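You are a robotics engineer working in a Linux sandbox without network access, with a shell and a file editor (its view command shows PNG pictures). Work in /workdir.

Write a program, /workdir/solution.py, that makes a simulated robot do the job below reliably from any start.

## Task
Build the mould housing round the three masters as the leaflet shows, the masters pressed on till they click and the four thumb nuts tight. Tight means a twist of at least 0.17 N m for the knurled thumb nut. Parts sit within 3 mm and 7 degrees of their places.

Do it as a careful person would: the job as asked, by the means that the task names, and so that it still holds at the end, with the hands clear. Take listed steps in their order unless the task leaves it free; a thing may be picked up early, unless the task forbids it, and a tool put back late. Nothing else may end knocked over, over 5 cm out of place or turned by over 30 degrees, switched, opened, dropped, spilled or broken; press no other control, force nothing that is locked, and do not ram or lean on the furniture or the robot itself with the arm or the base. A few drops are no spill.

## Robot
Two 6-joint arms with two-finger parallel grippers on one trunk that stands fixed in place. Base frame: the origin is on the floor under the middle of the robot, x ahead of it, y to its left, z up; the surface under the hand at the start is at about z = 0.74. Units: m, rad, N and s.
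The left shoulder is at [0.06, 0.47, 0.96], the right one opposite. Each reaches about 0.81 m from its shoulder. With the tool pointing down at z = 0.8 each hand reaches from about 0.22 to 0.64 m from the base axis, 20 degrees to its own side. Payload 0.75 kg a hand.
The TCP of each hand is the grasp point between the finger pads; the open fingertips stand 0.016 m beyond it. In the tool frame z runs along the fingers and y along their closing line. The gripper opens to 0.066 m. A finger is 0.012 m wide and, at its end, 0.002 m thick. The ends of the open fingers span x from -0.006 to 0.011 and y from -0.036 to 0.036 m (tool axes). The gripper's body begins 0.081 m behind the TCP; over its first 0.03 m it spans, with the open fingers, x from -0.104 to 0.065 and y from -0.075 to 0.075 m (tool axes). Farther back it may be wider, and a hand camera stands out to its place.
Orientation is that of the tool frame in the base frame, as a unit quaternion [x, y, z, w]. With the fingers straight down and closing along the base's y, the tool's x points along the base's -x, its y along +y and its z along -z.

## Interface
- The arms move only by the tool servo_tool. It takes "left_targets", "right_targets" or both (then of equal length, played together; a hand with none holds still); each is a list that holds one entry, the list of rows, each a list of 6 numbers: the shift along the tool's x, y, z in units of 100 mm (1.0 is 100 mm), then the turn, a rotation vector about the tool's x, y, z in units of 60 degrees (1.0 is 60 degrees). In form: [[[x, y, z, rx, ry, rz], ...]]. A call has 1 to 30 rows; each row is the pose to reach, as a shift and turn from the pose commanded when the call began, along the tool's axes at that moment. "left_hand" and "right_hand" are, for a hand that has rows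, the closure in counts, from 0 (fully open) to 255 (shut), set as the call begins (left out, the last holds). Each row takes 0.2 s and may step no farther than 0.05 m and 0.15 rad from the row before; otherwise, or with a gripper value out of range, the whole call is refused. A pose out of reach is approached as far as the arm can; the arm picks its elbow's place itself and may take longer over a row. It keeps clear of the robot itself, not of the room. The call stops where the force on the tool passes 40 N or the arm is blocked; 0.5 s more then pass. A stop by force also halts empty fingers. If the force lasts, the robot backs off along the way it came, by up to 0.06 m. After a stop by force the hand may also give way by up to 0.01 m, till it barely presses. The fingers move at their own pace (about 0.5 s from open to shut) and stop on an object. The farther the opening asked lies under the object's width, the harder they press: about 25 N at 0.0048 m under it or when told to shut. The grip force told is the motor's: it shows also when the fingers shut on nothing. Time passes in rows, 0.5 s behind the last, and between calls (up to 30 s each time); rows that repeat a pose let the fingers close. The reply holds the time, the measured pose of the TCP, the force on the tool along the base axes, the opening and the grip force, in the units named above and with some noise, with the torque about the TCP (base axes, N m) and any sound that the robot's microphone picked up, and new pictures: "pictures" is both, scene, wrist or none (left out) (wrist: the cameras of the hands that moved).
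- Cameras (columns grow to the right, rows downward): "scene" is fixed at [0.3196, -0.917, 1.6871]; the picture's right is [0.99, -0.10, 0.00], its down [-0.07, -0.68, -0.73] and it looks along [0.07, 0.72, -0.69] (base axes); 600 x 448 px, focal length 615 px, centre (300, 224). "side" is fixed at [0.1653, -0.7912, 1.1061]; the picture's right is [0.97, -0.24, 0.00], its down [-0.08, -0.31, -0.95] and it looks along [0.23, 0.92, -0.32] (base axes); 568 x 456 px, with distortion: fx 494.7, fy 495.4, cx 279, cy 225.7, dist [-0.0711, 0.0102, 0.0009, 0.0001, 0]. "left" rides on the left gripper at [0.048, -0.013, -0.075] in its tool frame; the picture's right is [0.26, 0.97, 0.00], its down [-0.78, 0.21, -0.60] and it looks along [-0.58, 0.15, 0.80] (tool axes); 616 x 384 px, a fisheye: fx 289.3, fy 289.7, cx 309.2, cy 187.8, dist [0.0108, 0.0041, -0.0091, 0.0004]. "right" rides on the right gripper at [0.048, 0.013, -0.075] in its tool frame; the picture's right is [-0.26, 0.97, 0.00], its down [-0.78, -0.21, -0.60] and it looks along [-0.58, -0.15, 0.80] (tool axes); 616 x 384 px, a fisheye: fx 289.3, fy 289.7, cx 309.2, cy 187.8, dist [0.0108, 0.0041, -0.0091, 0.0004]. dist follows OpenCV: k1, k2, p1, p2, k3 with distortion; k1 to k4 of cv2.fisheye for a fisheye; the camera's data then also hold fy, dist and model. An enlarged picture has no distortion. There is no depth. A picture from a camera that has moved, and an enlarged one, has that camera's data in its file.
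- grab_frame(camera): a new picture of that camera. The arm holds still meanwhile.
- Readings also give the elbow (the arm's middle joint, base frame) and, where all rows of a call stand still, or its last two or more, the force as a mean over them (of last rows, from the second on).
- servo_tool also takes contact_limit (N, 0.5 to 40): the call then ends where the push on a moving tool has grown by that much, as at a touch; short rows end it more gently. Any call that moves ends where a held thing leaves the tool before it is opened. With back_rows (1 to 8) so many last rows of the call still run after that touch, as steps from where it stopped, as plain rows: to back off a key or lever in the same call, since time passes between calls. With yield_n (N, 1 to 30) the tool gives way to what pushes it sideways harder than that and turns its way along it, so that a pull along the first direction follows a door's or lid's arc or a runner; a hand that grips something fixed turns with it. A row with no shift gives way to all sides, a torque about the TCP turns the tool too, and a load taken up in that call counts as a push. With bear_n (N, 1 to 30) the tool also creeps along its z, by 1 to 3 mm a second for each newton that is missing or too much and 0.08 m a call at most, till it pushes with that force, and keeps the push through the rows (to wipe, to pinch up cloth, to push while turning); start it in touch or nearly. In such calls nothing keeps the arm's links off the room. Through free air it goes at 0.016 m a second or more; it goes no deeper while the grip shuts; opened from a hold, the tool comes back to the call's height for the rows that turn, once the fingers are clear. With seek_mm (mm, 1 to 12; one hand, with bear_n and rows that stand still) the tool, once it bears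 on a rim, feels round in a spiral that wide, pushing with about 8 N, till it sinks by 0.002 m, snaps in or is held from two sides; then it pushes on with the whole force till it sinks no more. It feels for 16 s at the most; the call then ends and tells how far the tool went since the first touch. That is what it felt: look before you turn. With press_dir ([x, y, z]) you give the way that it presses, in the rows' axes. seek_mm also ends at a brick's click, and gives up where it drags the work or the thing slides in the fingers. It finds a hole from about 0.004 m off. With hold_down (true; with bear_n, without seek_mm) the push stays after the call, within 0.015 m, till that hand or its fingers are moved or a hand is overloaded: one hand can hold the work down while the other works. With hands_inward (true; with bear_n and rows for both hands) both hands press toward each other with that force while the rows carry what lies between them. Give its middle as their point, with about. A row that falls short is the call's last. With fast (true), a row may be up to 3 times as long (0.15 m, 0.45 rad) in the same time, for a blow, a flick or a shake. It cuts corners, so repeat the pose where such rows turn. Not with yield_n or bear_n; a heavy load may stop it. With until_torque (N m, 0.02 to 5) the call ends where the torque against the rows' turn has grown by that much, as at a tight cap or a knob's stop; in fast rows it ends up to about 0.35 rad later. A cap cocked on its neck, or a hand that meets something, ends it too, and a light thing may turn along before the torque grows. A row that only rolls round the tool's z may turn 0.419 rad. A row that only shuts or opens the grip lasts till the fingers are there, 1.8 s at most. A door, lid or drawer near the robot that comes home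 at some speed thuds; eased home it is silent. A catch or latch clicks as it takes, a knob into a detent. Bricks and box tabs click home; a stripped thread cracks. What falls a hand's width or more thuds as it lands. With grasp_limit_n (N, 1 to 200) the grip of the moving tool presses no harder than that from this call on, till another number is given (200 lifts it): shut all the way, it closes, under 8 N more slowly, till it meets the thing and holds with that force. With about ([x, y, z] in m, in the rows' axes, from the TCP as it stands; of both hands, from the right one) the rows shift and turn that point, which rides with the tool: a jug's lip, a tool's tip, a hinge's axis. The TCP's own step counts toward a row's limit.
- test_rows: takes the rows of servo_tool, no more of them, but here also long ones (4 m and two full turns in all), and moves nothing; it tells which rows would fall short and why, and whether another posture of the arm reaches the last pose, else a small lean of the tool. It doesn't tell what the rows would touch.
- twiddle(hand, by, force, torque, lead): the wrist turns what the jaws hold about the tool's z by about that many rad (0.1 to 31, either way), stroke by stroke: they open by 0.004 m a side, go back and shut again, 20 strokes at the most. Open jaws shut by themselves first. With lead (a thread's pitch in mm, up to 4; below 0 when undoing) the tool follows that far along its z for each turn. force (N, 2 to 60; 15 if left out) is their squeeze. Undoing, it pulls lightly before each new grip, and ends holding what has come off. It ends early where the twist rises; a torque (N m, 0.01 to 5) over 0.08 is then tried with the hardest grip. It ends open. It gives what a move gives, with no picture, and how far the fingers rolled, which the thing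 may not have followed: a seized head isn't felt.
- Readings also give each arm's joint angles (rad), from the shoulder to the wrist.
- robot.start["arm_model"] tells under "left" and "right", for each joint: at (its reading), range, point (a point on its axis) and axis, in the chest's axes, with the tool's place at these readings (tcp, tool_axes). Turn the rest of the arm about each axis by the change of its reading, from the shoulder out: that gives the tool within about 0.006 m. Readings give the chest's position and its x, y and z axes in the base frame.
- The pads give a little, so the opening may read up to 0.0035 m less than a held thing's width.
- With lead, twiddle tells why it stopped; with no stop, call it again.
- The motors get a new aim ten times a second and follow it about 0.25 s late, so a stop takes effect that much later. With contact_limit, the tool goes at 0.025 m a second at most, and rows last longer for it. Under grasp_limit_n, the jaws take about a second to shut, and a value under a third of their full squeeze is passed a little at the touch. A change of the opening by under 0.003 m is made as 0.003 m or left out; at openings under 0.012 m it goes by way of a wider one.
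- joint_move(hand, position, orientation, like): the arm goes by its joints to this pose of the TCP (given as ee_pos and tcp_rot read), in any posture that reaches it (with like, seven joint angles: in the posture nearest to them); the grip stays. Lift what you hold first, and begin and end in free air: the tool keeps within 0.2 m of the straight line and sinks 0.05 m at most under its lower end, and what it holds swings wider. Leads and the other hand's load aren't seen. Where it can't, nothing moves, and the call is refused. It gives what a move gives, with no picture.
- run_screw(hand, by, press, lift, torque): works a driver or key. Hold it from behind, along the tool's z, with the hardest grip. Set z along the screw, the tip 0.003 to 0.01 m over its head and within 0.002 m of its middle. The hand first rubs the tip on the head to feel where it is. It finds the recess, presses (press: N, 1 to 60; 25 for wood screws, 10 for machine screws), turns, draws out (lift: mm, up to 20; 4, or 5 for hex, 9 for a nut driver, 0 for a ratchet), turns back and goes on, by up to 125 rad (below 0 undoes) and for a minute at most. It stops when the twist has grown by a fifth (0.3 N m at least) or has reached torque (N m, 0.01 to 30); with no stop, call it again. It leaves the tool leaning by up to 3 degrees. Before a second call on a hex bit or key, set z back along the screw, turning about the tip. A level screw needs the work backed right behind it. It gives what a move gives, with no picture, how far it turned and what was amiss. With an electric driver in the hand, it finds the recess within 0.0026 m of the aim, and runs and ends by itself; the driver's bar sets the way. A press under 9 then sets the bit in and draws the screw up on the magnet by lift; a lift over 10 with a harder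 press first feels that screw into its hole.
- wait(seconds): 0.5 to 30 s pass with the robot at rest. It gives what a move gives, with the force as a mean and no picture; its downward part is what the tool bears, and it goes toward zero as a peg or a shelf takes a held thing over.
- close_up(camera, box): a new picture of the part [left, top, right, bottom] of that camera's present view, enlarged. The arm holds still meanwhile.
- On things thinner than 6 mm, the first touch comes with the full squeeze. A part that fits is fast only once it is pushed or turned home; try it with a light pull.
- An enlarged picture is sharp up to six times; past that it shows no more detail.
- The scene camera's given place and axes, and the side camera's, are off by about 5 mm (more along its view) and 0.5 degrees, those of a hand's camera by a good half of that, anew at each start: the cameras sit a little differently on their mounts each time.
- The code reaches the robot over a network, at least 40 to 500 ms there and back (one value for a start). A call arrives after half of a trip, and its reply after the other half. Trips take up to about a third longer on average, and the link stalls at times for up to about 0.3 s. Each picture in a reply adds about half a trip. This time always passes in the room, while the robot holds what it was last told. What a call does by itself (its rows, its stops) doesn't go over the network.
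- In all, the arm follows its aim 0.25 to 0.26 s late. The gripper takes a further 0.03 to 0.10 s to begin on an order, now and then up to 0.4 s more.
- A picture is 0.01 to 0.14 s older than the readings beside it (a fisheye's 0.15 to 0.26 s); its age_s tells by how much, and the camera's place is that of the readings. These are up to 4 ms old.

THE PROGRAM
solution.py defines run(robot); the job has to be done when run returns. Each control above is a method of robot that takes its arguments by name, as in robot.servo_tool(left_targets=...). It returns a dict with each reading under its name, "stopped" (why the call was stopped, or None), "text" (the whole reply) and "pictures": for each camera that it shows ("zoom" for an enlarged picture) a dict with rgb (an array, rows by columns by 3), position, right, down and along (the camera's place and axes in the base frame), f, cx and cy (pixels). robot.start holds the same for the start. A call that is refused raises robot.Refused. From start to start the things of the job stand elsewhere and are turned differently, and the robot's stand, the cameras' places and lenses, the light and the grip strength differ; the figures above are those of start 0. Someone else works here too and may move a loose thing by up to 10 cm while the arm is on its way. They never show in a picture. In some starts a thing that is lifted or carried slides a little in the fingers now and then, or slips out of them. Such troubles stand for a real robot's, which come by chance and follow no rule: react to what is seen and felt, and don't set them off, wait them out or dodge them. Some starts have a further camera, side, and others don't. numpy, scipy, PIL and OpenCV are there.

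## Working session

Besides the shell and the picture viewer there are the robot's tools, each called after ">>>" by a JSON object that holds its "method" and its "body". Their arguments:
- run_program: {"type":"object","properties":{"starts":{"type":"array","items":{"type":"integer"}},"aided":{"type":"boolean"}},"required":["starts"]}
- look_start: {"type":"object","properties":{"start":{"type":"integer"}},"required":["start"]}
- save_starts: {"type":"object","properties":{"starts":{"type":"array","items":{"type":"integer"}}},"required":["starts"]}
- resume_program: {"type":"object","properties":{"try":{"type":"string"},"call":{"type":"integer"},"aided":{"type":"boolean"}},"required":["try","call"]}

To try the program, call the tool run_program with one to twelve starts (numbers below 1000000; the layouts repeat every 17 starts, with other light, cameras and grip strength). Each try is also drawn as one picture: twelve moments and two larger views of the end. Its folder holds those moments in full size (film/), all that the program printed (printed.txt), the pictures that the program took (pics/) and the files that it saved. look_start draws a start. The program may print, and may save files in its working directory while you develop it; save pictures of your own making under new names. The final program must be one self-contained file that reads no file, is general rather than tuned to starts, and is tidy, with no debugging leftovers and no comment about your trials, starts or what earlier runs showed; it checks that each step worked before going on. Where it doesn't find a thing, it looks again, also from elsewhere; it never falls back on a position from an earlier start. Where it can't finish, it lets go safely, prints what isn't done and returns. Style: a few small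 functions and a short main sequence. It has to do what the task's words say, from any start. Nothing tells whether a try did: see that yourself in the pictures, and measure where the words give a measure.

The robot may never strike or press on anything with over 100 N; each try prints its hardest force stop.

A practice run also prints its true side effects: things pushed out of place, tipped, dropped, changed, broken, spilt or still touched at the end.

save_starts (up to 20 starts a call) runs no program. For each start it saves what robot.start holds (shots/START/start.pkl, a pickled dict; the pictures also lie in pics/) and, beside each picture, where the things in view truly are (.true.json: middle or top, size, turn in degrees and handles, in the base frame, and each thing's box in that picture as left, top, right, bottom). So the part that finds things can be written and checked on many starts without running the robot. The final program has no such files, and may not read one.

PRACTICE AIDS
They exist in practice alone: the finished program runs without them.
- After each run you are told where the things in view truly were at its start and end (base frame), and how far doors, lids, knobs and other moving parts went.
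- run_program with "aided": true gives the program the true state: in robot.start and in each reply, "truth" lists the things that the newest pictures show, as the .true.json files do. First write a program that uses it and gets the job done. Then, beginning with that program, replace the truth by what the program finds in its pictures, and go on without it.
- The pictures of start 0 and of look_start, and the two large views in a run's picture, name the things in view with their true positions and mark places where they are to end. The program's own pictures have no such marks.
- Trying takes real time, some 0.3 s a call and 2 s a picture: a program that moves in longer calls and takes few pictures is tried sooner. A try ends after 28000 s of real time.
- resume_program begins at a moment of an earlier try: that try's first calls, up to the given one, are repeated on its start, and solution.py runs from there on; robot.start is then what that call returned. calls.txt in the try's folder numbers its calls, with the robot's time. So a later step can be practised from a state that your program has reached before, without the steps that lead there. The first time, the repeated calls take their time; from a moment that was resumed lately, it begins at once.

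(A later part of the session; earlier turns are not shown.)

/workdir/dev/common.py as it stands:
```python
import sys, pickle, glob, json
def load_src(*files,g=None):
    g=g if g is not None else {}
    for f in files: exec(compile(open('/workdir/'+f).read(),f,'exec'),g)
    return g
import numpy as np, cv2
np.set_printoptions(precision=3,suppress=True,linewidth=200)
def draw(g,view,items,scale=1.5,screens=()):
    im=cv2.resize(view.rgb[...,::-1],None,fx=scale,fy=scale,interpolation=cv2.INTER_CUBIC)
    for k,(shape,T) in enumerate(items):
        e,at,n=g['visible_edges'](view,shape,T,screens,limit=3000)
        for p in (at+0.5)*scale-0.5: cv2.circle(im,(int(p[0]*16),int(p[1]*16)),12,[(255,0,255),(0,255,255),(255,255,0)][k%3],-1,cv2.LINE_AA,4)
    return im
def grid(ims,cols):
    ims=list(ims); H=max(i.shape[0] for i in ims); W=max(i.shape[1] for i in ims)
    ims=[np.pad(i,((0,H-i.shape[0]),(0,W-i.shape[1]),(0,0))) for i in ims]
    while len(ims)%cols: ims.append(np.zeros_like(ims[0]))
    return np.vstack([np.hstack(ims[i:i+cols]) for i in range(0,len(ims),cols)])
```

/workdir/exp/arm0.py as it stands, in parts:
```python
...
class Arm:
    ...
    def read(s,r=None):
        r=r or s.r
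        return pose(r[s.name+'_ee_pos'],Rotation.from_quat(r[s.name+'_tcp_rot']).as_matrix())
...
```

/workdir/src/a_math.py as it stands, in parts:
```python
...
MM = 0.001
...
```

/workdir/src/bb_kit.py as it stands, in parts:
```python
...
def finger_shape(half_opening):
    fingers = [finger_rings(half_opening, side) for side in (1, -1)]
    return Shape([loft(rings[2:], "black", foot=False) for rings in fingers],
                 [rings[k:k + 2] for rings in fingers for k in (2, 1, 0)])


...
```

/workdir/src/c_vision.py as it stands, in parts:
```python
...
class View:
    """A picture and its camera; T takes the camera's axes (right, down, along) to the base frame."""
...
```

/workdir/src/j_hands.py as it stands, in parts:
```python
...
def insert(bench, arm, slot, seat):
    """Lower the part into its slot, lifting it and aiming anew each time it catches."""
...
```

>>> {"method": "run_program", "body": {"starts": [0,1,2,3,4,6,7,8,9,10,15,16], "aided": true}}

```text
start 0: the program ran to its end; ended at 128 s after 66 calls; force stops 0; side effects: none; picture: runs/024_start0/film.png
truly, at the start (base frame, m): slotted corner post middle [0.373, 0.266, 0.775], turned -26.0 degrees; slotted corner post middle [0.422, 0.323, 0.775], turned -89.0 degrees; slotted corner post middle [0.337, 0.173, 0.775], turned -44.0 degrees; slotted corner post middle [0.256, 0.027, 0.752], turned 28.0 degrees; long acrylic wall middle [0.55, -0.185, 0.773], turned -90.0 degrees; long acrylic wall middle [0.495, -0.185, 0.773], turned -90.0 degrees; short acrylic wall middle [0.44, -0.185, 0.773], turned -90.0 degrees; short acrylic wall middle [0.385, -0.185, 0.773], turned -90.0 degrees; black clamp frame middle [0.51, 0.27, 0.766], turned -90.0 degrees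; orange egg master middle [0.339, -0.024, 0.762], turned -140.0 degrees; purple crystal master middle [0.363, 0.125, 0.762], turned -96.0 degrees; red cone master middle [0.375, 0.028, 0.759], turned -31.0 degrees; knurled thumb nut middle [0.441, -0.086, 0.757], turned -24.0 degrees; knurled thumb nut middle [0.38, -0.097, 0.757], turned 117.0 degrees; knurled thumb nut middle [0.487, -0.296, 0.757], turned 159.0 degrees; knurled thumb nut middle [0.364, -0.339, 0.746], turned -122.0 degrees
truly, at the end (base frame, m): slotted corner post middle [0.373, 0.266, 0.775], turned -26.0 degrees; slotted corner post middle [0.422, 0.323, 0.775], turned -89.0 degrees; slotted corner post middle [0.337, 0.173, 0.775], turned -44.0 degrees; slotted corner post middle [0.256, 0.027, 0.752], turned 28.0 degrees; long acrylic wall middle [0.55, -0.185, 0.773], turned -90.0 degrees; long acrylic wall middle [0.495, -0.185, 0.773], turned -90.0 degrees; short acrylic wall middle [0.44, -0.185, 0.773], turned -90.0 degrees; short acrylic wall middle [0.385, -0.185, 0.773], turned -90.0 degrees; black clamp frame middle [0.51, 0.27, 0.766], turned -90.0 degrees; orange egg master middle [0.339, -0.024, 0.762], turned -140.0 degrees; purple crystal master middle [0.363, 0.125, 0.762], turned -96.0 degrees; red cone master middle [0.375, 0.028, 0.759], turned -31.0 degrees; knurled thumb nut middle [0.441, -0.086, 0.757], turned -24.0 degrees; knurled thumb nut middle [0.38, -0.097, 0.757], turned 117.0 degrees; knurled thumb nut middle [0.487, -0.296, 0.757], turned 159.0 degrees; knurled thumb nut middle [0.364, -0.339, 0.746], turned -122.0 degrees
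plate [468.63  40.88 763.55   0.     0.     0.03] res 0.63 12 [8, 8] cpu 10

start 1: the program ran to its end; ended at 113 s after 66 calls; force stops 0; side effects: none; picture: runs/024_start1/film.png
truly, at the start (base frame, m): slotted corner post middle [0.357, 0.334, 0.775], turned -176.0 degrees; slotted corner post middle [0.384, 0.172, 0.775], turned 95.0 degrees; slotted corner post middle [0.287, 0.195, 0.775], turned -82.0 degrees; slotted corner post middle [0.325, 0.279, 0.775], turned 40.0 degrees; long acrylic wall middle [0.55, -0.185, 0.773], turned -90.0 degrees; long acrylic wall middle [0.495, -0.185, 0.773], turned -90.0 degrees; short acrylic wall middle [0.44, -0.185, 0.773], turned -90.0 degrees; short acrylic wall middle [0.385, -0.185, 0.773], turned -90.0 degrees; black clamp frame middle [0.51, 0.27, 0.766], turned -90.0 degrees; orange egg master middle [0.37, 0.024, 0.763], turned 86.0 degrees; purple crystal master middle [0.375, 0.07, 0.762], turned 11.0 degrees; red cone master middle [0.335, 0.08, 0.769], turned -90.0 degrees; knurled thumb nut middle [0.408, -0.102, 0.757], turned 157.0 degrees; knurled thumb nut middle [0.314, -0.087, 0.757], turned 47.0 degrees; knurled thumb nut middle [0.293, -0.291, 0.757], turned -63.0 degrees; knurled thumb nut middle [0.392, -0.314, 0.746], turned 167.0 degrees
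truly, at the end (base frame, m): slotted corner post middle [0.357, 0.334, 0.775], turned -176.0 degrees; slotted corner post middle [0.384, 0.172, 0.775], turned 95.0 degrees; slotted corner post middle [0.287, 0.195, 0.775], turned -82.0 degrees; slotted corner post middle [0.325, 0.279, 0.775], turned 40.0 degrees; long acrylic wall middle [0.55, -0.185, 0.773], turned -90.0 degrees; long acrylic wall middle [0.495, -0.185, 0.773], turned -90.0 degrees; short acrylic wall middle [0.44, -0.185, 0.773], turned -90.0 degrees; short acrylic wall middle [0.385, -0.185, 0.773], turned -90.0 degrees; black clamp frame middle [0.51, 0.27, 0.766], turned -90.0 degrees; orange egg master middle [0.37, 0.024, 0.763], turned 86.0 degrees; purple crystal master middle [0.375, 0.07, 0.762], turned 11.0 degrees; red cone master middle [0.335, 0.08, 0.769], turned -90.0 degrees; knurled thumb nut middle [0.408, -0.102, 0.757], turned 157.0 degrees; knurled thumb nut middle [0.314, -0.087, 0.757], turned 47.0 degrees; knurled thumb nut middle [0.293, -0.291, 0.757], turned -63.0 degrees; knurled thumb nut middle [0.392, -0.314, 0.746], turned 167.0 degrees
plate [468.94  40.03 762.32   0.     0.    -0.1 ] res 0.74 12 [8, 8] cpu 10

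start 2: the program ran to its end; ended at 150 s after 69 calls; force stops 0; side effects: none; picture: runs/024_start2/film.png
truly, at the start (base frame, m): slotted corner post middle [0.349, 0.282, 0.775], turned -162.0 degrees; slotted corner post middle [0.433, 0.38, 0.775], turned 40.0 degrees; slotted corner post middle [0.353, 0.373, 0.775], turned 99.0 degrees; slotted corner post middle [0.473, 0.277, 0.775], turned -123.0 degrees; long acrylic wall middle [0.6, -0.085, 0.773], turned -90.0 degrees; long acrylic wall middle [0.545, -0.085, 0.773], turned -90.0 degrees; short acrylic wall middle [0.49, -0.085, 0.773], turned -90.0 degrees; short acrylic wall middle [0.435, -0.085, 0.773], turned -90.0 degrees; black clamp frame middle [0.56, 0.37, 0.766], turned -90.0 degrees; orange egg master middle [0.406, 0.103, 0.762], turned -168.0 degrees; purple crystal master middle [0.385, 0.24, 0.769], turned -90.0 degrees; red cone master middle [0.412, 0.154, 0.759], turned 145.0 degrees; knurled thumb nut middle [0.634, 0.153, 0.757], turned 147.0 degrees; knurled thumb nut middle [0.327, -0.051, 0.751], turned -61.0 degrees; knurled thumb nut middle [0.457, -0.188, 0.757], turned -139.0 degrees; knurled thumb nut middle [0.571, -0.184, 0.757], turned -155.0 degrees
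truly, at the end (base frame, m): slotted corner post middle [0.349, 0.282, 0.775], turned -162.0 degrees; slotted corner post middle [0.433, 0.38, 0.775], turned 40.0 degrees; slotted corner post middle [0.353, 0.373, 0.775], turned 99.0 degrees; slotted corner post middle [0.473, 0.277, 0.775], turned -123.0 degrees; long acrylic wall middle [0.6, -0.085, 0.773], turned -90.0 degrees; long acrylic wall middle [0.545, -0.085, 0.773], turned -90.0 degrees; short acrylic wall middle [0.49, -0.085, 0.773], turned -90.0 degrees; short acrylic wall middle [0.435, -0.085, 0.773], turned -90.0 degrees; black clamp frame middle [0.56, 0.37, 0.766], turned -90.0 degrees; orange egg master middle [0.406, 0.103, 0.762], turned -168.0 degrees; purple crystal master middle [0.385, 0.24, 0.769], turned -90.0 degrees; red cone master middle [0.412, 0.154, 0.759], turned 145.0 degrees; knurled thumb nut middle [0.634, 0.153, 0.757], turned 147.0 degrees; knurled thumb nut middle [0.327, -0.051, 0.751], turned -61.0 degrees; knurled thumb nut middle [0.457, -0.188, 0.757], turned -139.0 degrees; knurled thumb nut middle [0.571, -0.184, 0.757], turned -155.0 degrees
plate [520.99 139.6  762.61   0.     0.    -0.19] res 0.54 12 [8, 8] cpu 9

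start 3: the program ran to its end; ended at 131 s after 65 calls; force stops 0; side effects: none; picture: runs/024_start3/film.png
truly, at the start (base frame, m): slotted corner post middle [0.535, 0.431, 0.752], turned -7.0 degrees; slotted corner post middle [0.403, 0.249, 0.775], turned -35.0 degrees; slotted corner post middle [0.438, 0.421, 0.752], turned -166.0 degrees; slotted corner post middle [0.301, -0.02, 0.752], turned -173.0 degrees; long acrylic wall middle [0.6, -0.185, 0.773], turned -90.0 degrees; long acrylic wall middle [0.545, -0.185, 0.773], turned -90.0 degrees; short acrylic wall middle [0.49, -0.185, 0.773], turned -90.0 degrees; short acrylic wall middle [0.435, -0.185, 0.773], turned -90.0 degrees; black clamp frame middle [0.56, 0.27, 0.766], turned -90.0 degrees; orange egg master middle [0.385, 0.02, 0.768], turned -90.0 degrees; purple crystal master middle [0.403, 0.095, 0.762], turned -105.0 degrees; red cone master middle [0.426, -0.035, 0.759], turned -97.0 degrees; knurled thumb nut middle [0.623, -0.083, 0.757], turned -76.0 degrees; knurled thumb nut middle [0.347, -0.17, 0.757], turned -142.0 degrees; knurled thumb nut middle [0.394, -0.289, 0.757], turned -1.0 degrees; knurled thumb nut middle [0.459, -0.281, 0.757], turned 32.0 degrees
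truly, at the end (base frame, m): slotted corner post middle [0.535, 0.431, 0.752], turned -7.0 degrees; slotted corner post middle [0.403, 0.249, 0.775], turned -35.0 degrees; slotted corner post middle [0.438, 0.421, 0.752], turned -166.0 degrees; slotted corner post middle [0.301, -0.02, 0.752], turned -173.0 degrees; long acrylic wall middle [0.6, -0.185, 0.773], turned -90.0 degrees; long acrylic wall middle [0.545, -0.185, 0.773], turned -90.0 degrees; short acrylic wall middle [0.49, -0.185, 0.773], turned -90.0 degrees; short acrylic wall middle [0.435, -0.185, 0.773], turned -90.0 degrees; black clamp frame middle [0.56, 0.27, 0.766], turned -90.0 degrees; orange egg master middle [0.385, 0.02, 0.768], turned -90.0 degrees; purple crystal master middle [0.403, 0.095, 0.762], turned -105.0 degrees; red cone master middle [0.426, -0.035, 0.759], turned -97.0 degrees; knurled thumb nut middle [0.623, -0.083, 0.757], turned -76.0 degrees; knurled thumb nut middle [0.347, -0.17, 0.757], turned -142.0 degrees; knurled thumb nut middle [0.394, -0.289, 0.757], turned -1.0 degrees; knurled thumb nut middle [0.459, -0.281, 0.757], turned 32.0 degrees
plate [521.7   35.53 760.13   0.     0.    -0.33] res 1.45 12 [8, 8] cpu 9

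start 4: the program ran to its end; ended at 130 s after 66 calls; force stops 0; side effects: none; picture: runs/024_start4/film.png
truly, at the start (base frame, m): slotted corner post middle [0.402, 0.297, 0.775], turned 162.0 degrees; slotted corner post middle [0.401, 0.466, 0.752], turned -58.0 degrees; slotted corner post middle [0.628, 0.333, 0.752], turned -20.0 degrees; slotted corner post middle [0.58, 0.033, 0.775], turned -32.0 degrees; long acrylic wall middle [0.55, -0.135, 0.773], turned -90.0 degrees; long acrylic wall middle [0.495, -0.135, 0.773], turned -90.0 degrees; short acrylic wall middle [0.44, -0.135, 0.773], turned -90.0 degrees; short acrylic wall middle [0.385, -0.135, 0.773], turned -90.0 degrees; black clamp frame middle [0.51, 0.32, 0.766], turned -90.0 degrees; orange egg master middle [0.331, 0.038, 0.762], turned 150.0 degrees; purple crystal master middle [0.335, 0.19, 0.769], turned -90.0 degrees; red cone master middle [0.348, 0.091, 0.759], turned 101.0 degrees; knurled thumb nut middle [0.287, -0.204, 0.757], turned 175.0 degrees; knurled thumb nut middle [0.303, -0.075, 0.757], turned -11.0 degrees; knurled thumb nut middle [0.358, -0.301, 0.746], turned -40.0 degrees; knurled thumb nut middle [0.493, -0.261, 0.752], turned -180.0 degrees
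truly, at the end (base frame, m): slotted corner post middle [0.402, 0.297, 0.775], turned 162.0 degrees; slotted corner post middle [0.401, 0.466, 0.752], turned -58.0 degrees; slotted corner post middle [0.628, 0.333, 0.752], turned -20.0 degrees; slotted corner post middle [0.58, 0.033, 0.775], turned -32.0 degrees; long acrylic wall middle [0.55, -0.135, 0.773], turned -90.0 degrees; long acrylic wall middle [0.495, -0.135, 0.773], turned -90.0 degrees; short acrylic wall middle [0.44, -0.135, 0.773], turned -90.0 degrees; short acrylic wall middle [0.385, -0.135, 0.773], turned -90.0 degrees; black clamp frame middle [0.51, 0.32, 0.766], turned -90.0 degrees; orange egg master middle [0.331, 0.038, 0.762], turned 150.0 degrees; purple crystal master middle [0.335, 0.19, 0.769], turned -90.0 degrees; red cone master middle [0.348, 0.091, 0.759], turned 101.0 degrees; knurled thumb nut middle [0.287, -0.204, 0.757], turned 175.0 degrees; knurled thumb nut middle [0.303, -0.075, 0.757], turned -11.0 degrees; knurled thumb nut middle [0.358, -0.301, 0.746], turned -40.0 degrees; knurled thumb nut middle [0.493, -0.261, 0.752], turned -180.0 degrees
plate [468.48  91.6  762.65   0.     0.     0.54] res 0.93 12 [8, 8] cpu 9

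start 6: the program ran to its end; ended at 138 s after 67 calls; force stops 0; side effects: none; picture: runs/024_start6/film.png
truly, at the start (base frame, m): slotted corner post middle [0.303, 0.218, 0.775], turned 106.0 degrees; slotted corner post middle [0.306, 0.123, 0.775], turned 128.0 degrees; slotted corner post middle [0.63, 0.208, 0.752], turned 84.0 degrees; slotted corner post middle [0.291, 0.358, 0.775], turned 57.0 degrees; long acrylic wall middle [0.55, -0.185, 0.773], turned -90.0 degrees; long acrylic wall middle [0.495, -0.185, 0.773], turned -90.0 degrees; short acrylic wall middle [0.44, -0.185, 0.773], turned -90.0 degrees; short acrylic wall middle [0.385, -0.185, 0.773], turned -90.0 degrees; black clamp frame middle [0.51, 0.27, 0.766], turned -90.0 degrees; orange egg master middle [0.335, 0.02, 0.768], turned -90.0 degrees; purple crystal master middle [0.367, -0.053, 0.762], turned 56.0 degrees; red cone master middle [0.335, 0.08, 0.769], turned -90.0 degrees; knurled thumb nut middle [0.408, 0.222, 0.757], turned 136.0 degrees; knurled thumb nut middle [0.315, -0.188, 0.757], turned -8.0 degrees; knurled thumb nut middle [0.328, -0.344, 0.746], turned -24.0 degrees; knurled thumb nut middle [0.402, -0.276, 0.757], turned -37.0 degrees
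truly, at the end (base frame, m): slotted corner post middle [0.303, 0.218, 0.775], turned 106.0 degrees; slotted corner post middle [0.306, 0.123, 0.775], turned 128.0 degrees; slotted corner post middle [0.63, 0.208, 0.752], turned 84.0 degrees; slotted corner post middle [0.291, 0.358, 0.775], turned 57.0 degrees; long acrylic wall middle [0.55, -0.185, 0.773], turned -90.0 degrees; long acrylic wall middle [0.495, -0.185, 0.773], turned -90.0 degrees; short acrylic wall middle [0.44, -0.185, 0.773], turned -90.0 degrees; short acrylic wall middle [0.385, -0.185, 0.773], turned -90.0 degrees; black clamp frame middle [0.51, 0.27, 0.766], turned -90.0 degrees; orange egg master middle [0.335, 0.02, 0.768], turned -90.0 degrees; purple crystal master middle [0.367, -0.053, 0.762], turned 56.0 degrees; red cone master middle [0.335, 0.08, 0.769], turned -90.0 degrees; knurled thumb nut middle [0.408, 0.222, 0.757], turned 136.0 degrees; knurled thumb nut middle [0.315, -0.188, 0.757], turned -8.0 degrees; knurled thumb nut middle [0.328, -0.344, 0.746], turned -24.0 degrees; knurled thumb nut middle [0.402, -0.276, 0.757], turned -37.0 degrees
plate [463.2   41.95 762.13   0.     0.    -0.06] res 0.79 12 [8, 8] cpu 9

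start 7: the program ran to its end; ended at 148 s after 67 calls; force stops 0; side effects: none; picture: runs/024_start7/film.png
truly, at the start (base frame, m): slotted corner post middle [0.35, 0.307, 0.775], turned -128.0 degrees; slotted corner post middle [0.425, 0.189, 0.775], turned -69.0 degrees; slotted corner post middle [0.408, 0.375, 0.775], turned 46.0 degrees; slotted corner post middle [0.288, 0.277, 0.775], turned 122.0 degrees; long acrylic wall middle [0.55, -0.185, 0.773], turned -90.0 degrees; long acrylic wall middle [0.495, -0.185, 0.773], turned -90.0 degrees; short acrylic wall middle [0.44, -0.185, 0.773], turned -90.0 degrees; short acrylic wall middle [0.385, -0.185, 0.773], turned -90.0 degrees; black clamp frame middle [0.51, 0.27, 0.766], turned -90.0 degrees; orange egg master middle [0.366, -0.047, 0.762], turned 96.0 degrees; purple crystal master middle [0.335, 0.14, 0.769], turned -90.0 degrees; red cone master middle [0.332, 0.064, 0.759], turned 34.0 degrees; knurled thumb nut middle [0.346, -0.135, 0.757], turned -144.0 degrees; knurled thumb nut middle [0.309, 0.199, 0.757], turned -159.0 degrees; knurled thumb nut middle [0.426, -0.258, 0.757], turned -173.0 degrees; knurled thumb nut middle [0.497, -0.311, 0.749], turned -92.0 degrees
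truly, at the end (base frame, m): slotted corner post middle [0.35, 0.307, 0.775], turned -128.0 degrees; slotted corner post middle [0.425, 0.189, 0.775], turned -69.0 degrees; slotted corner post middle [0.408, 0.375, 0.775], turned 46.0 degrees; slotted corner post middle [0.288, 0.277, 0.775], turned 122.0 degrees; long acrylic wall middle [0.55, -0.185, 0.773], turned -90.0 degrees; long acrylic wall middle [0.495, -0.185, 0.773], turned -90.0 degrees; short acrylic wall middle [0.44, -0.185, 0.773], turned -90.0 degrees; short acrylic wall middle [0.385, -0.185, 0.773], turned -90.0 degrees; black clamp frame middle [0.51, 0.27, 0.766], turned -90.0 degrees; orange egg master middle [0.366, -0.047, 0.762], turned 96.0 degrees; purple crystal master middle [0.335, 0.14, 0.769], turned -90.0 degrees; red cone master middle [0.332, 0.064, 0.759], turned 34.0 degrees; knurled thumb nut middle [0.346, -0.135, 0.757], turned -144.0 degrees; knurled thumb nut middle [0.309, 0.199, 0.757], turned -159.0 degrees; knurled thumb nut middle [0.426, -0.258, 0.757], turned -173.0 degrees; knurled thumb nut middle [0.497, -0.311, 0.749], turned -92.0 degrees
plate [468.51  43.47 762.23   0.     0.     0.09] res 0.54 12 [8, 8] cpu 9

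start 8: the program ran to its end; ended at 114 s after 66 calls; force stops 0; side effects: none; picture: runs/024_start8/film.png
truly, at the start (base frame, m): slotted corner post middle [0.637, 0.194, 0.752], turned -94.0 degrees; slotted corner post middle [0.294, 0.094, 0.775], turned -17.0 degrees; slotted corner post middle [0.311, 0.04, 0.775], turned 80.0 degrees; slotted corner post middle [0.336, 0.364, 0.775], turned 101.0 degrees; long acrylic wall middle [0.55, -0.185, 0.773], turned -90.0 degrees; long acrylic wall middle [0.495, -0.185, 0.773], turned -90.0 degrees; short acrylic wall middle [0.44, -0.185, 0.773], turned -90.0 degrees; short acrylic wall middle [0.385, -0.185, 0.773], turned -90.0 degrees; black clamp frame middle [0.51, 0.27, 0.766], turned -90.0 degrees; orange egg master middle [0.366, 0.006, 0.762], turned 113.0 degrees; purple crystal master middle [0.354, 0.125, 0.762], turned 62.0 degrees; red cone master middle [0.362, 0.074, 0.759], turned 85.0 degrees; knurled thumb nut middle [0.598, 0.12, 0.752], turned 98.0 degrees; knurled thumb nut middle [0.385, -0.096, 0.757], turned -150.0 degrees; knurled thumb nut middle [0.461, -0.31, 0.749], turned 8.0 degrees; knurled thumb nut middle [0.344, -0.342, 0.746], turned -92.0 degrees
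truly, at the end (base frame, m): slotted corner post middle [0.637, 0.194, 0.752], turned -94.0 degrees; slotted corner post middle [0.294, 0.094, 0.775], turned -17.0 degrees; slotted corner post middle [0.311, 0.04, 0.775], turned 80.0 degrees; slotted corner post middle [0.336, 0.364, 0.775], turned 101.0 degrees; long acrylic wall middle [0.55, -0.185, 0.773], turned -90.0 degrees; long acrylic wall middle [0.495, -0.185, 0.773], turned -90.0 degrees; short acrylic wall middle [0.44, -0.185, 0.773], turned -90.0 degrees; short acrylic wall middle [0.385, -0.185, 0.773], turned -90.0 degrees; black clamp frame middle [0.51, 0.27, 0.766], turned -90.0 degrees; orange egg master middle [0.366, 0.006, 0.762], turned 113.0 degrees; purple crystal master middle [0.354, 0.125, 0.762], turned 62.0 degrees; red cone master middle [0.362, 0.074, 0.759], turned 85.0 degrees; knurled thumb nut middle [0.598, 0.12, 0.752], turned 98.0 degrees; knurled thumb nut middle [0.385, -0.096, 0.757], turned -150.0 degrees; knurled thumb nut middle [0.461, -0.31, 0.749], turned 8.0 degrees; knurled thumb nut middle [0.344, -0.342, 0.746], turned -92.0 degrees
plate [473.6   41.27 763.14   0.     0.    -0.04] res 0.65 12 [8, 8] cpu 9

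start 9: the program ran to its end; ended at 113 s after 65 calls; force stops 0; side effects: none; picture: runs/024_start9/film.png
truly, at the start (base frame, m): slotted corner post middle [0.407, 0.29, 0.775], turned -119.0 degrees; slotted corner post middle [0.321, -0.052, 0.775], turned -5.0 degrees; slotted corner post middle [0.345, 0.418, 0.752], turned 17.0 degrees; slotted corner post middle [0.442, 0.396, 0.764], turned -91.0 degrees; long acrylic wall middle [0.55, -0.185, 0.773], turned -90.0 degrees; long acrylic wall middle [0.495, -0.185, 0.773], turned -90.0 degrees; short acrylic wall middle [0.44, -0.185, 0.773], turned -90.0 degrees; short acrylic wall middle [0.385, -0.185, 0.773], turned -90.0 degrees; black clamp frame middle [0.51, 0.27, 0.766], turned -90.0 degrees; orange egg master middle [0.372, -0.053, 0.762], turned -58.0 degrees; purple crystal master middle [0.373, 0.11, 0.762], turned 171.0 degrees; red cone master middle [0.34, 0.063, 0.759], turned 161.0 degrees; knurled thumb nut middle [0.317, 0.197, 0.757], turned -25.0 degrees; knurled thumb nut middle [0.272, -0.134, 0.746], turned 119.0 degrees; knurled thumb nut middle [0.446, -0.31, 0.749], turned -3.0 degrees; knurled thumb nut middle [0.356, -0.345, 0.746], turned 52.0 degrees
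truly, at the end (base frame, m): slotted corner post middle [0.407, 0.29, 0.775], turned -119.0 degrees; slotted corner post middle [0.321, -0.052, 0.775], turned -5.0 degrees; slotted corner post middle [0.345, 0.418, 0.752], turned 17.0 degrees; slotted corner post middle [0.442, 0.396, 0.764], turned -91.0 degrees; long acrylic wall middle [0.55, -0.185, 0.773], turned -90.0 degrees; long acrylic wall middle [0.495, -0.185, 0.773], turned -90.0 degrees; short acrylic wall middle [0.44, -0.185, 0.773], turned -90.0 degrees; short acrylic wall middle [0.385, -0.185, 0.773], turned -90.0 degrees; black clamp frame middle [0.51, 0.27, 0.766], turned -90.0 degrees; orange egg master middle [0.372, -0.053, 0.762], turned -58.0 degrees; purple crystal master middle [0.373, 0.11, 0.762], turned 171.0 degrees; red cone master middle [0.34, 0.063, 0.759], turned 161.0 degrees; knurled thumb nut middle [0.317, 0.197, 0.757], turned -25.0 degrees; knurled thumb nut middle [0.272, -0.134, 0.746], turned 119.0 degrees; knurled thumb nut middle [0.446, -0.31, 0.749], turned -3.0 degrees; knurled thumb nut middle [0.356, -0.345, 0.746], turned 52.0 degrees
plate [473.53  43.37 762.48   0.     0.    -0.01] res 0.79 12 [6, 8] cpu 9

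start 10: the program ran to its end; ended at 133 s after 66 calls; force stops 0; side effects: none; picture: runs/024_start10/film.png
truly, at the start (base frame, m): slotted corner post middle [0.429, 0.287, 0.775], turned 68.0 degrees; slotted corner post middle [0.365, 0.237, 0.764], turned 160.0 degrees; slotted corner post middle [0.429, 0.422, 0.775], turned 147.0 degrees; slotted corner post middle [0.463, 0.471, 0.752], turned -153.0 degrees; long acrylic wall middle [0.65, -0.135, 0.773], turned -90.0 degrees; long acrylic wall middle [0.595, -0.135, 0.773], turned -90.0 degrees; short acrylic wall middle [0.54, -0.135, 0.773], turned -90.0 degrees; short acrylic wall middle [0.485, -0.135, 0.773], turned -90.0 degrees; black clamp frame middle [0.61, 0.32, 0.766], turned -90.0 degrees; orange egg master middle [0.441, 0.027, 0.763], turned -76.0 degrees; purple crystal master middle [0.438, 0.085, 0.762], turned -78.0 degrees; red cone master middle [0.435, 0.13, 0.769], turned -90.0 degrees; knurled thumb nut middle [0.393, 0.001, 0.757], turned -31.0 degrees; knurled thumb nut middle [0.45, -0.098, 0.757], turned 81.0 degrees; knurled thumb nut middle [0.509, -0.295, 0.746], turned 7.0 degrees; knurled thumb nut middle [0.451, -0.222, 0.757], turned 158.0 degrees
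truly, at the end (base frame, m): slotted corner post middle [0.429, 0.287, 0.775], turned 68.0 degrees; slotted corner post middle [0.365, 0.237, 0.764], turned 160.0 degrees; slotted corner post middle [0.429, 0.422, 0.775], turned 147.0 degrees; slotted corner post middle [0.463, 0.471, 0.752], turned -153.0 degrees; long acrylic wall middle [0.65, -0.135, 0.773], turned -90.0 degrees; long acrylic wall middle [0.595, -0.135, 0.773], turned -90.0 degrees; short acrylic wall middle [0.54, -0.135, 0.773], turned -90.0 degrees; short acrylic wall middle [0.485, -0.135, 0.773], turned -90.0 degrees; black clamp frame middle [0.61, 0.32, 0.766], turned -90.0 degrees; orange egg master middle [0.441, 0.027, 0.763], turned -76.0 degrees; purple crystal master middle [0.438, 0.085, 0.762], turned -78.0 degrees; red cone master middle [0.435, 0.13, 0.769], turned -90.0 degrees; knurled thumb nut middle [0.393, 0.001, 0.757], turned -31.0 degrees; knurled thumb nut middle [0.45, -0.098, 0.757], turned 81.0 degrees; knurled thumb nut middle [0.509, -0.295, 0.746], turned 7.0 degrees; knurled thumb nut middle [0.451, -0.222, 0.757], turned 158.0 degrees
plate [573.22  82.74 761.52   0.     0.    -0.56] res 0.67 12 [8, 8] cpu 9

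start 15: the program ran to its end; ended at 142 s after 67 calls; force stops 0; side effects: none; picture: runs/024_start15/film.png
truly, at the start (base frame, m): slotted corner post middle [0.373, 0.308, 0.775], turned -110.0 degrees; slotted corner post middle [0.294, 0.159, 0.775], turned -172.0 degrees; slotted corner post middle [0.62, 0.068, 0.752], turned -92.0 degrees; slotted corner post middle [0.296, 0.246, 0.775], turned -145.0 degrees; long acrylic wall middle [0.55, -0.185, 0.773], turned -90.0 degrees; long acrylic wall middle [0.495, -0.185, 0.773], turned -90.0 degrees; short acrylic wall middle [0.44, -0.185, 0.773], turned -90.0 degrees; short acrylic wall middle [0.385, -0.185, 0.773], turned -90.0 degrees; black clamp frame middle [0.51, 0.27, 0.766], turned -90.0 degrees; orange egg master middle [0.367, -0.058, 0.763], turned 123.0 degrees; purple crystal master middle [0.371, 0.119, 0.762], turned -75.0 degrees; red cone master middle [0.335, 0.08, 0.769], turned -90.0 degrees; knurled thumb nut middle [0.598, -0.125, 0.746], turned -158.0 degrees; knurled thumb nut middle [0.294, -0.013, 0.757], turned -48.0 degrees; knurled thumb nut middle [0.518, -0.297, 0.757], turned -37.0 degrees; knurled thumb nut middle [0.332, -0.335, 0.746], turned 42.0 degrees
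truly, at the end (base frame, m): slotted corner post middle [0.373, 0.308, 0.775], turned -110.0 degrees; slotted corner post middle [0.294, 0.159, 0.775], turned -172.0 degrees; slotted corner post middle [0.62, 0.068, 0.752], turned -92.0 degrees; slotted corner post middle [0.296, 0.246, 0.775], turned -145.0 degrees; long acrylic wall middle [0.55, -0.185, 0.773], turned -90.0 degrees; long acrylic wall middle [0.495, -0.185, 0.773], turned -90.0 degrees; short acrylic wall middle [0.44, -0.185, 0.773], turned -90.0 degrees; short acrylic wall middle [0.385, -0.185, 0.773], turned -90.0 degrees; black clamp frame middle [0.51, 0.27, 0.766], turned -90.0 degrees; orange egg master middle [0.367, -0.058, 0.763], turned 123.0 degrees; purple crystal master middle [0.371, 0.119, 0.762], turned -75.0 degrees; red cone master middle [0.335, 0.08, 0.769], turned -90.0 degrees; knurled thumb nut middle [0.598, -0.125, 0.746], turned -158.0 degrees; knurled thumb nut middle [0.294, -0.013, 0.757], turned -48.0 degrees; knurled thumb nut middle [0.518, -0.297, 0.757], turned -37.0 degrees; knurled thumb nut middle [0.332, -0.335, 0.746], turned 42.0 degrees
plate [471.62  41.44 762.62   0.     0.    -0.06] res 0.82 12 [8, 8] cpu 9

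start 16: the program ran to its end; ended at 145 s after 65 calls; force stops 0; side effects: none; picture: runs/024_start16/film.png
truly, at the start (base frame, m): slotted corner post middle [0.463, 0.266, 0.775], turned 27.0 degrees; slotted corner post middle [0.435, 0.482, 0.752], turned -99.0 degrees; slotted corner post middle [0.502, 0.424, 0.775], turned -18.0 degrees; slotted corner post middle [0.425, 0.325, 0.775], turned 106.0 degrees; long acrylic wall middle [0.65, -0.135, 0.773], turned -90.0 degrees; long acrylic wall middle [0.595, -0.135, 0.773], turned -90.0 degrees; short acrylic wall middle [0.54, -0.135, 0.773], turned -90.0 degrees; short acrylic wall middle [0.485, -0.135, 0.773], turned -90.0 degrees; black clamp frame middle [0.61, 0.32, 0.766], turned -90.0 degrees; orange egg master middle [0.435, 0.07, 0.768], turned -90.0 degrees; purple crystal master middle [0.435, 0.19, 0.769], turned -90.0 degrees; red cone master middle [0.478, -0.001, 0.759], turned -63.0 degrees; knurled thumb nut middle [0.666, 0.129, 0.757], turned -105.0 degrees; knurled thumb nut middle [0.396, 0.071, 0.757], turned -5.0 degrees; knurled thumb nut middle [0.462, -0.276, 0.746], turned 132.0 degrees; knurled thumb nut middle [0.602, -0.262, 0.752], turned -17.0 degrees
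truly, at the end (base frame, m): slotted corner post middle [0.463, 0.266, 0.775], turned 27.0 degrees; slotted corner post middle [0.435, 0.482, 0.752], turned -99.0 degrees; slotted corner post middle [0.502, 0.424, 0.775], turned -18.0 degrees; slotted corner post middle [0.425, 0.325, 0.775], turned 106.0 degrees; long acrylic wall middle [0.65, -0.135, 0.773], turned -90.0 degrees; long acrylic wall middle [0.595, -0.135, 0.773], turned -90.0 degrees; short acrylic wall middle [0.54, -0.135, 0.773], turned -90.0 degrees; short acrylic wall middle [0.485, -0.135, 0.773], turned -90.0 degrees; black clamp frame middle [0.61, 0.32, 0.766], turned -90.0 degrees; orange egg master middle [0.435, 0.07, 0.768], turned -90.0 degrees; purple crystal master middle [0.435, 0.19, 0.769], turned -90.0 degrees; red cone master middle [0.478, -0.001, 0.759], turned -63.0 degrees; knurled thumb nut middle [0.666, 0.129, 0.757], turned -105.0 degrees; knurled thumb nut middle [0.396, 0.071, 0.757], turned -5.0 degrees; knurled thumb nut middle [0.462, -0.276, 0.746], turned 132.0 degrees; knurled thumb nut middle [0.602, -0.262, 0.752], turned -17.0 degrees
plate [571.01  93.64 761.98   0.     0.     0.28] res 0.78 12 [8, 8] cpu 9
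```

```bash
cd /workdir
cat > dev/sv.py <<'EOF'
import sys; sys.path.insert(0,'/workdir/dev')
from common import *
import glob,os
g=load_src(*sorted(os.path.relpath(f,'/workdir') for f in glob.glob('/workdir/src/[a-p]*.py')))
globals().update({k:v for k,v in g.items() if not k.startswith('__')})
STARTS=[0,1,2,3,4,6,7,8,9,10,15,16]
def mkview(d):
    v=View.__new__(View); v.__dict__.update(d); v.screens=[(finger_shape(round(d.get('width',.066)/2/MM)),d['tool'])]; return v
def load(s):
    D=pickle.load(open('/workdir/runs/024_start%d/survey.pkl'%s,'rb')); return [mkview(d) for d in D['views']],D['board'],D['truth'],D
EOF
python3 - <<'EOF'
exec(open('/workdir/dev/sv.py').read())
V,B,T,D=load(9)
cv2.imwrite('out/t.jpg',grid([v.rgb[...,::-1] for v in V],3))
ims=[]
for s in STARTS:
    V,B,T,D=load(s); ims.append(cv2.resize(D['scene']['rgb'][...,::-1],None,fx=.75,fy=.75,interpolation=cv2.INTER_AREA))
cv2.imwrite('out/t2.jpg',grid(ims,4))
EOF
```

```text
(no output)
```

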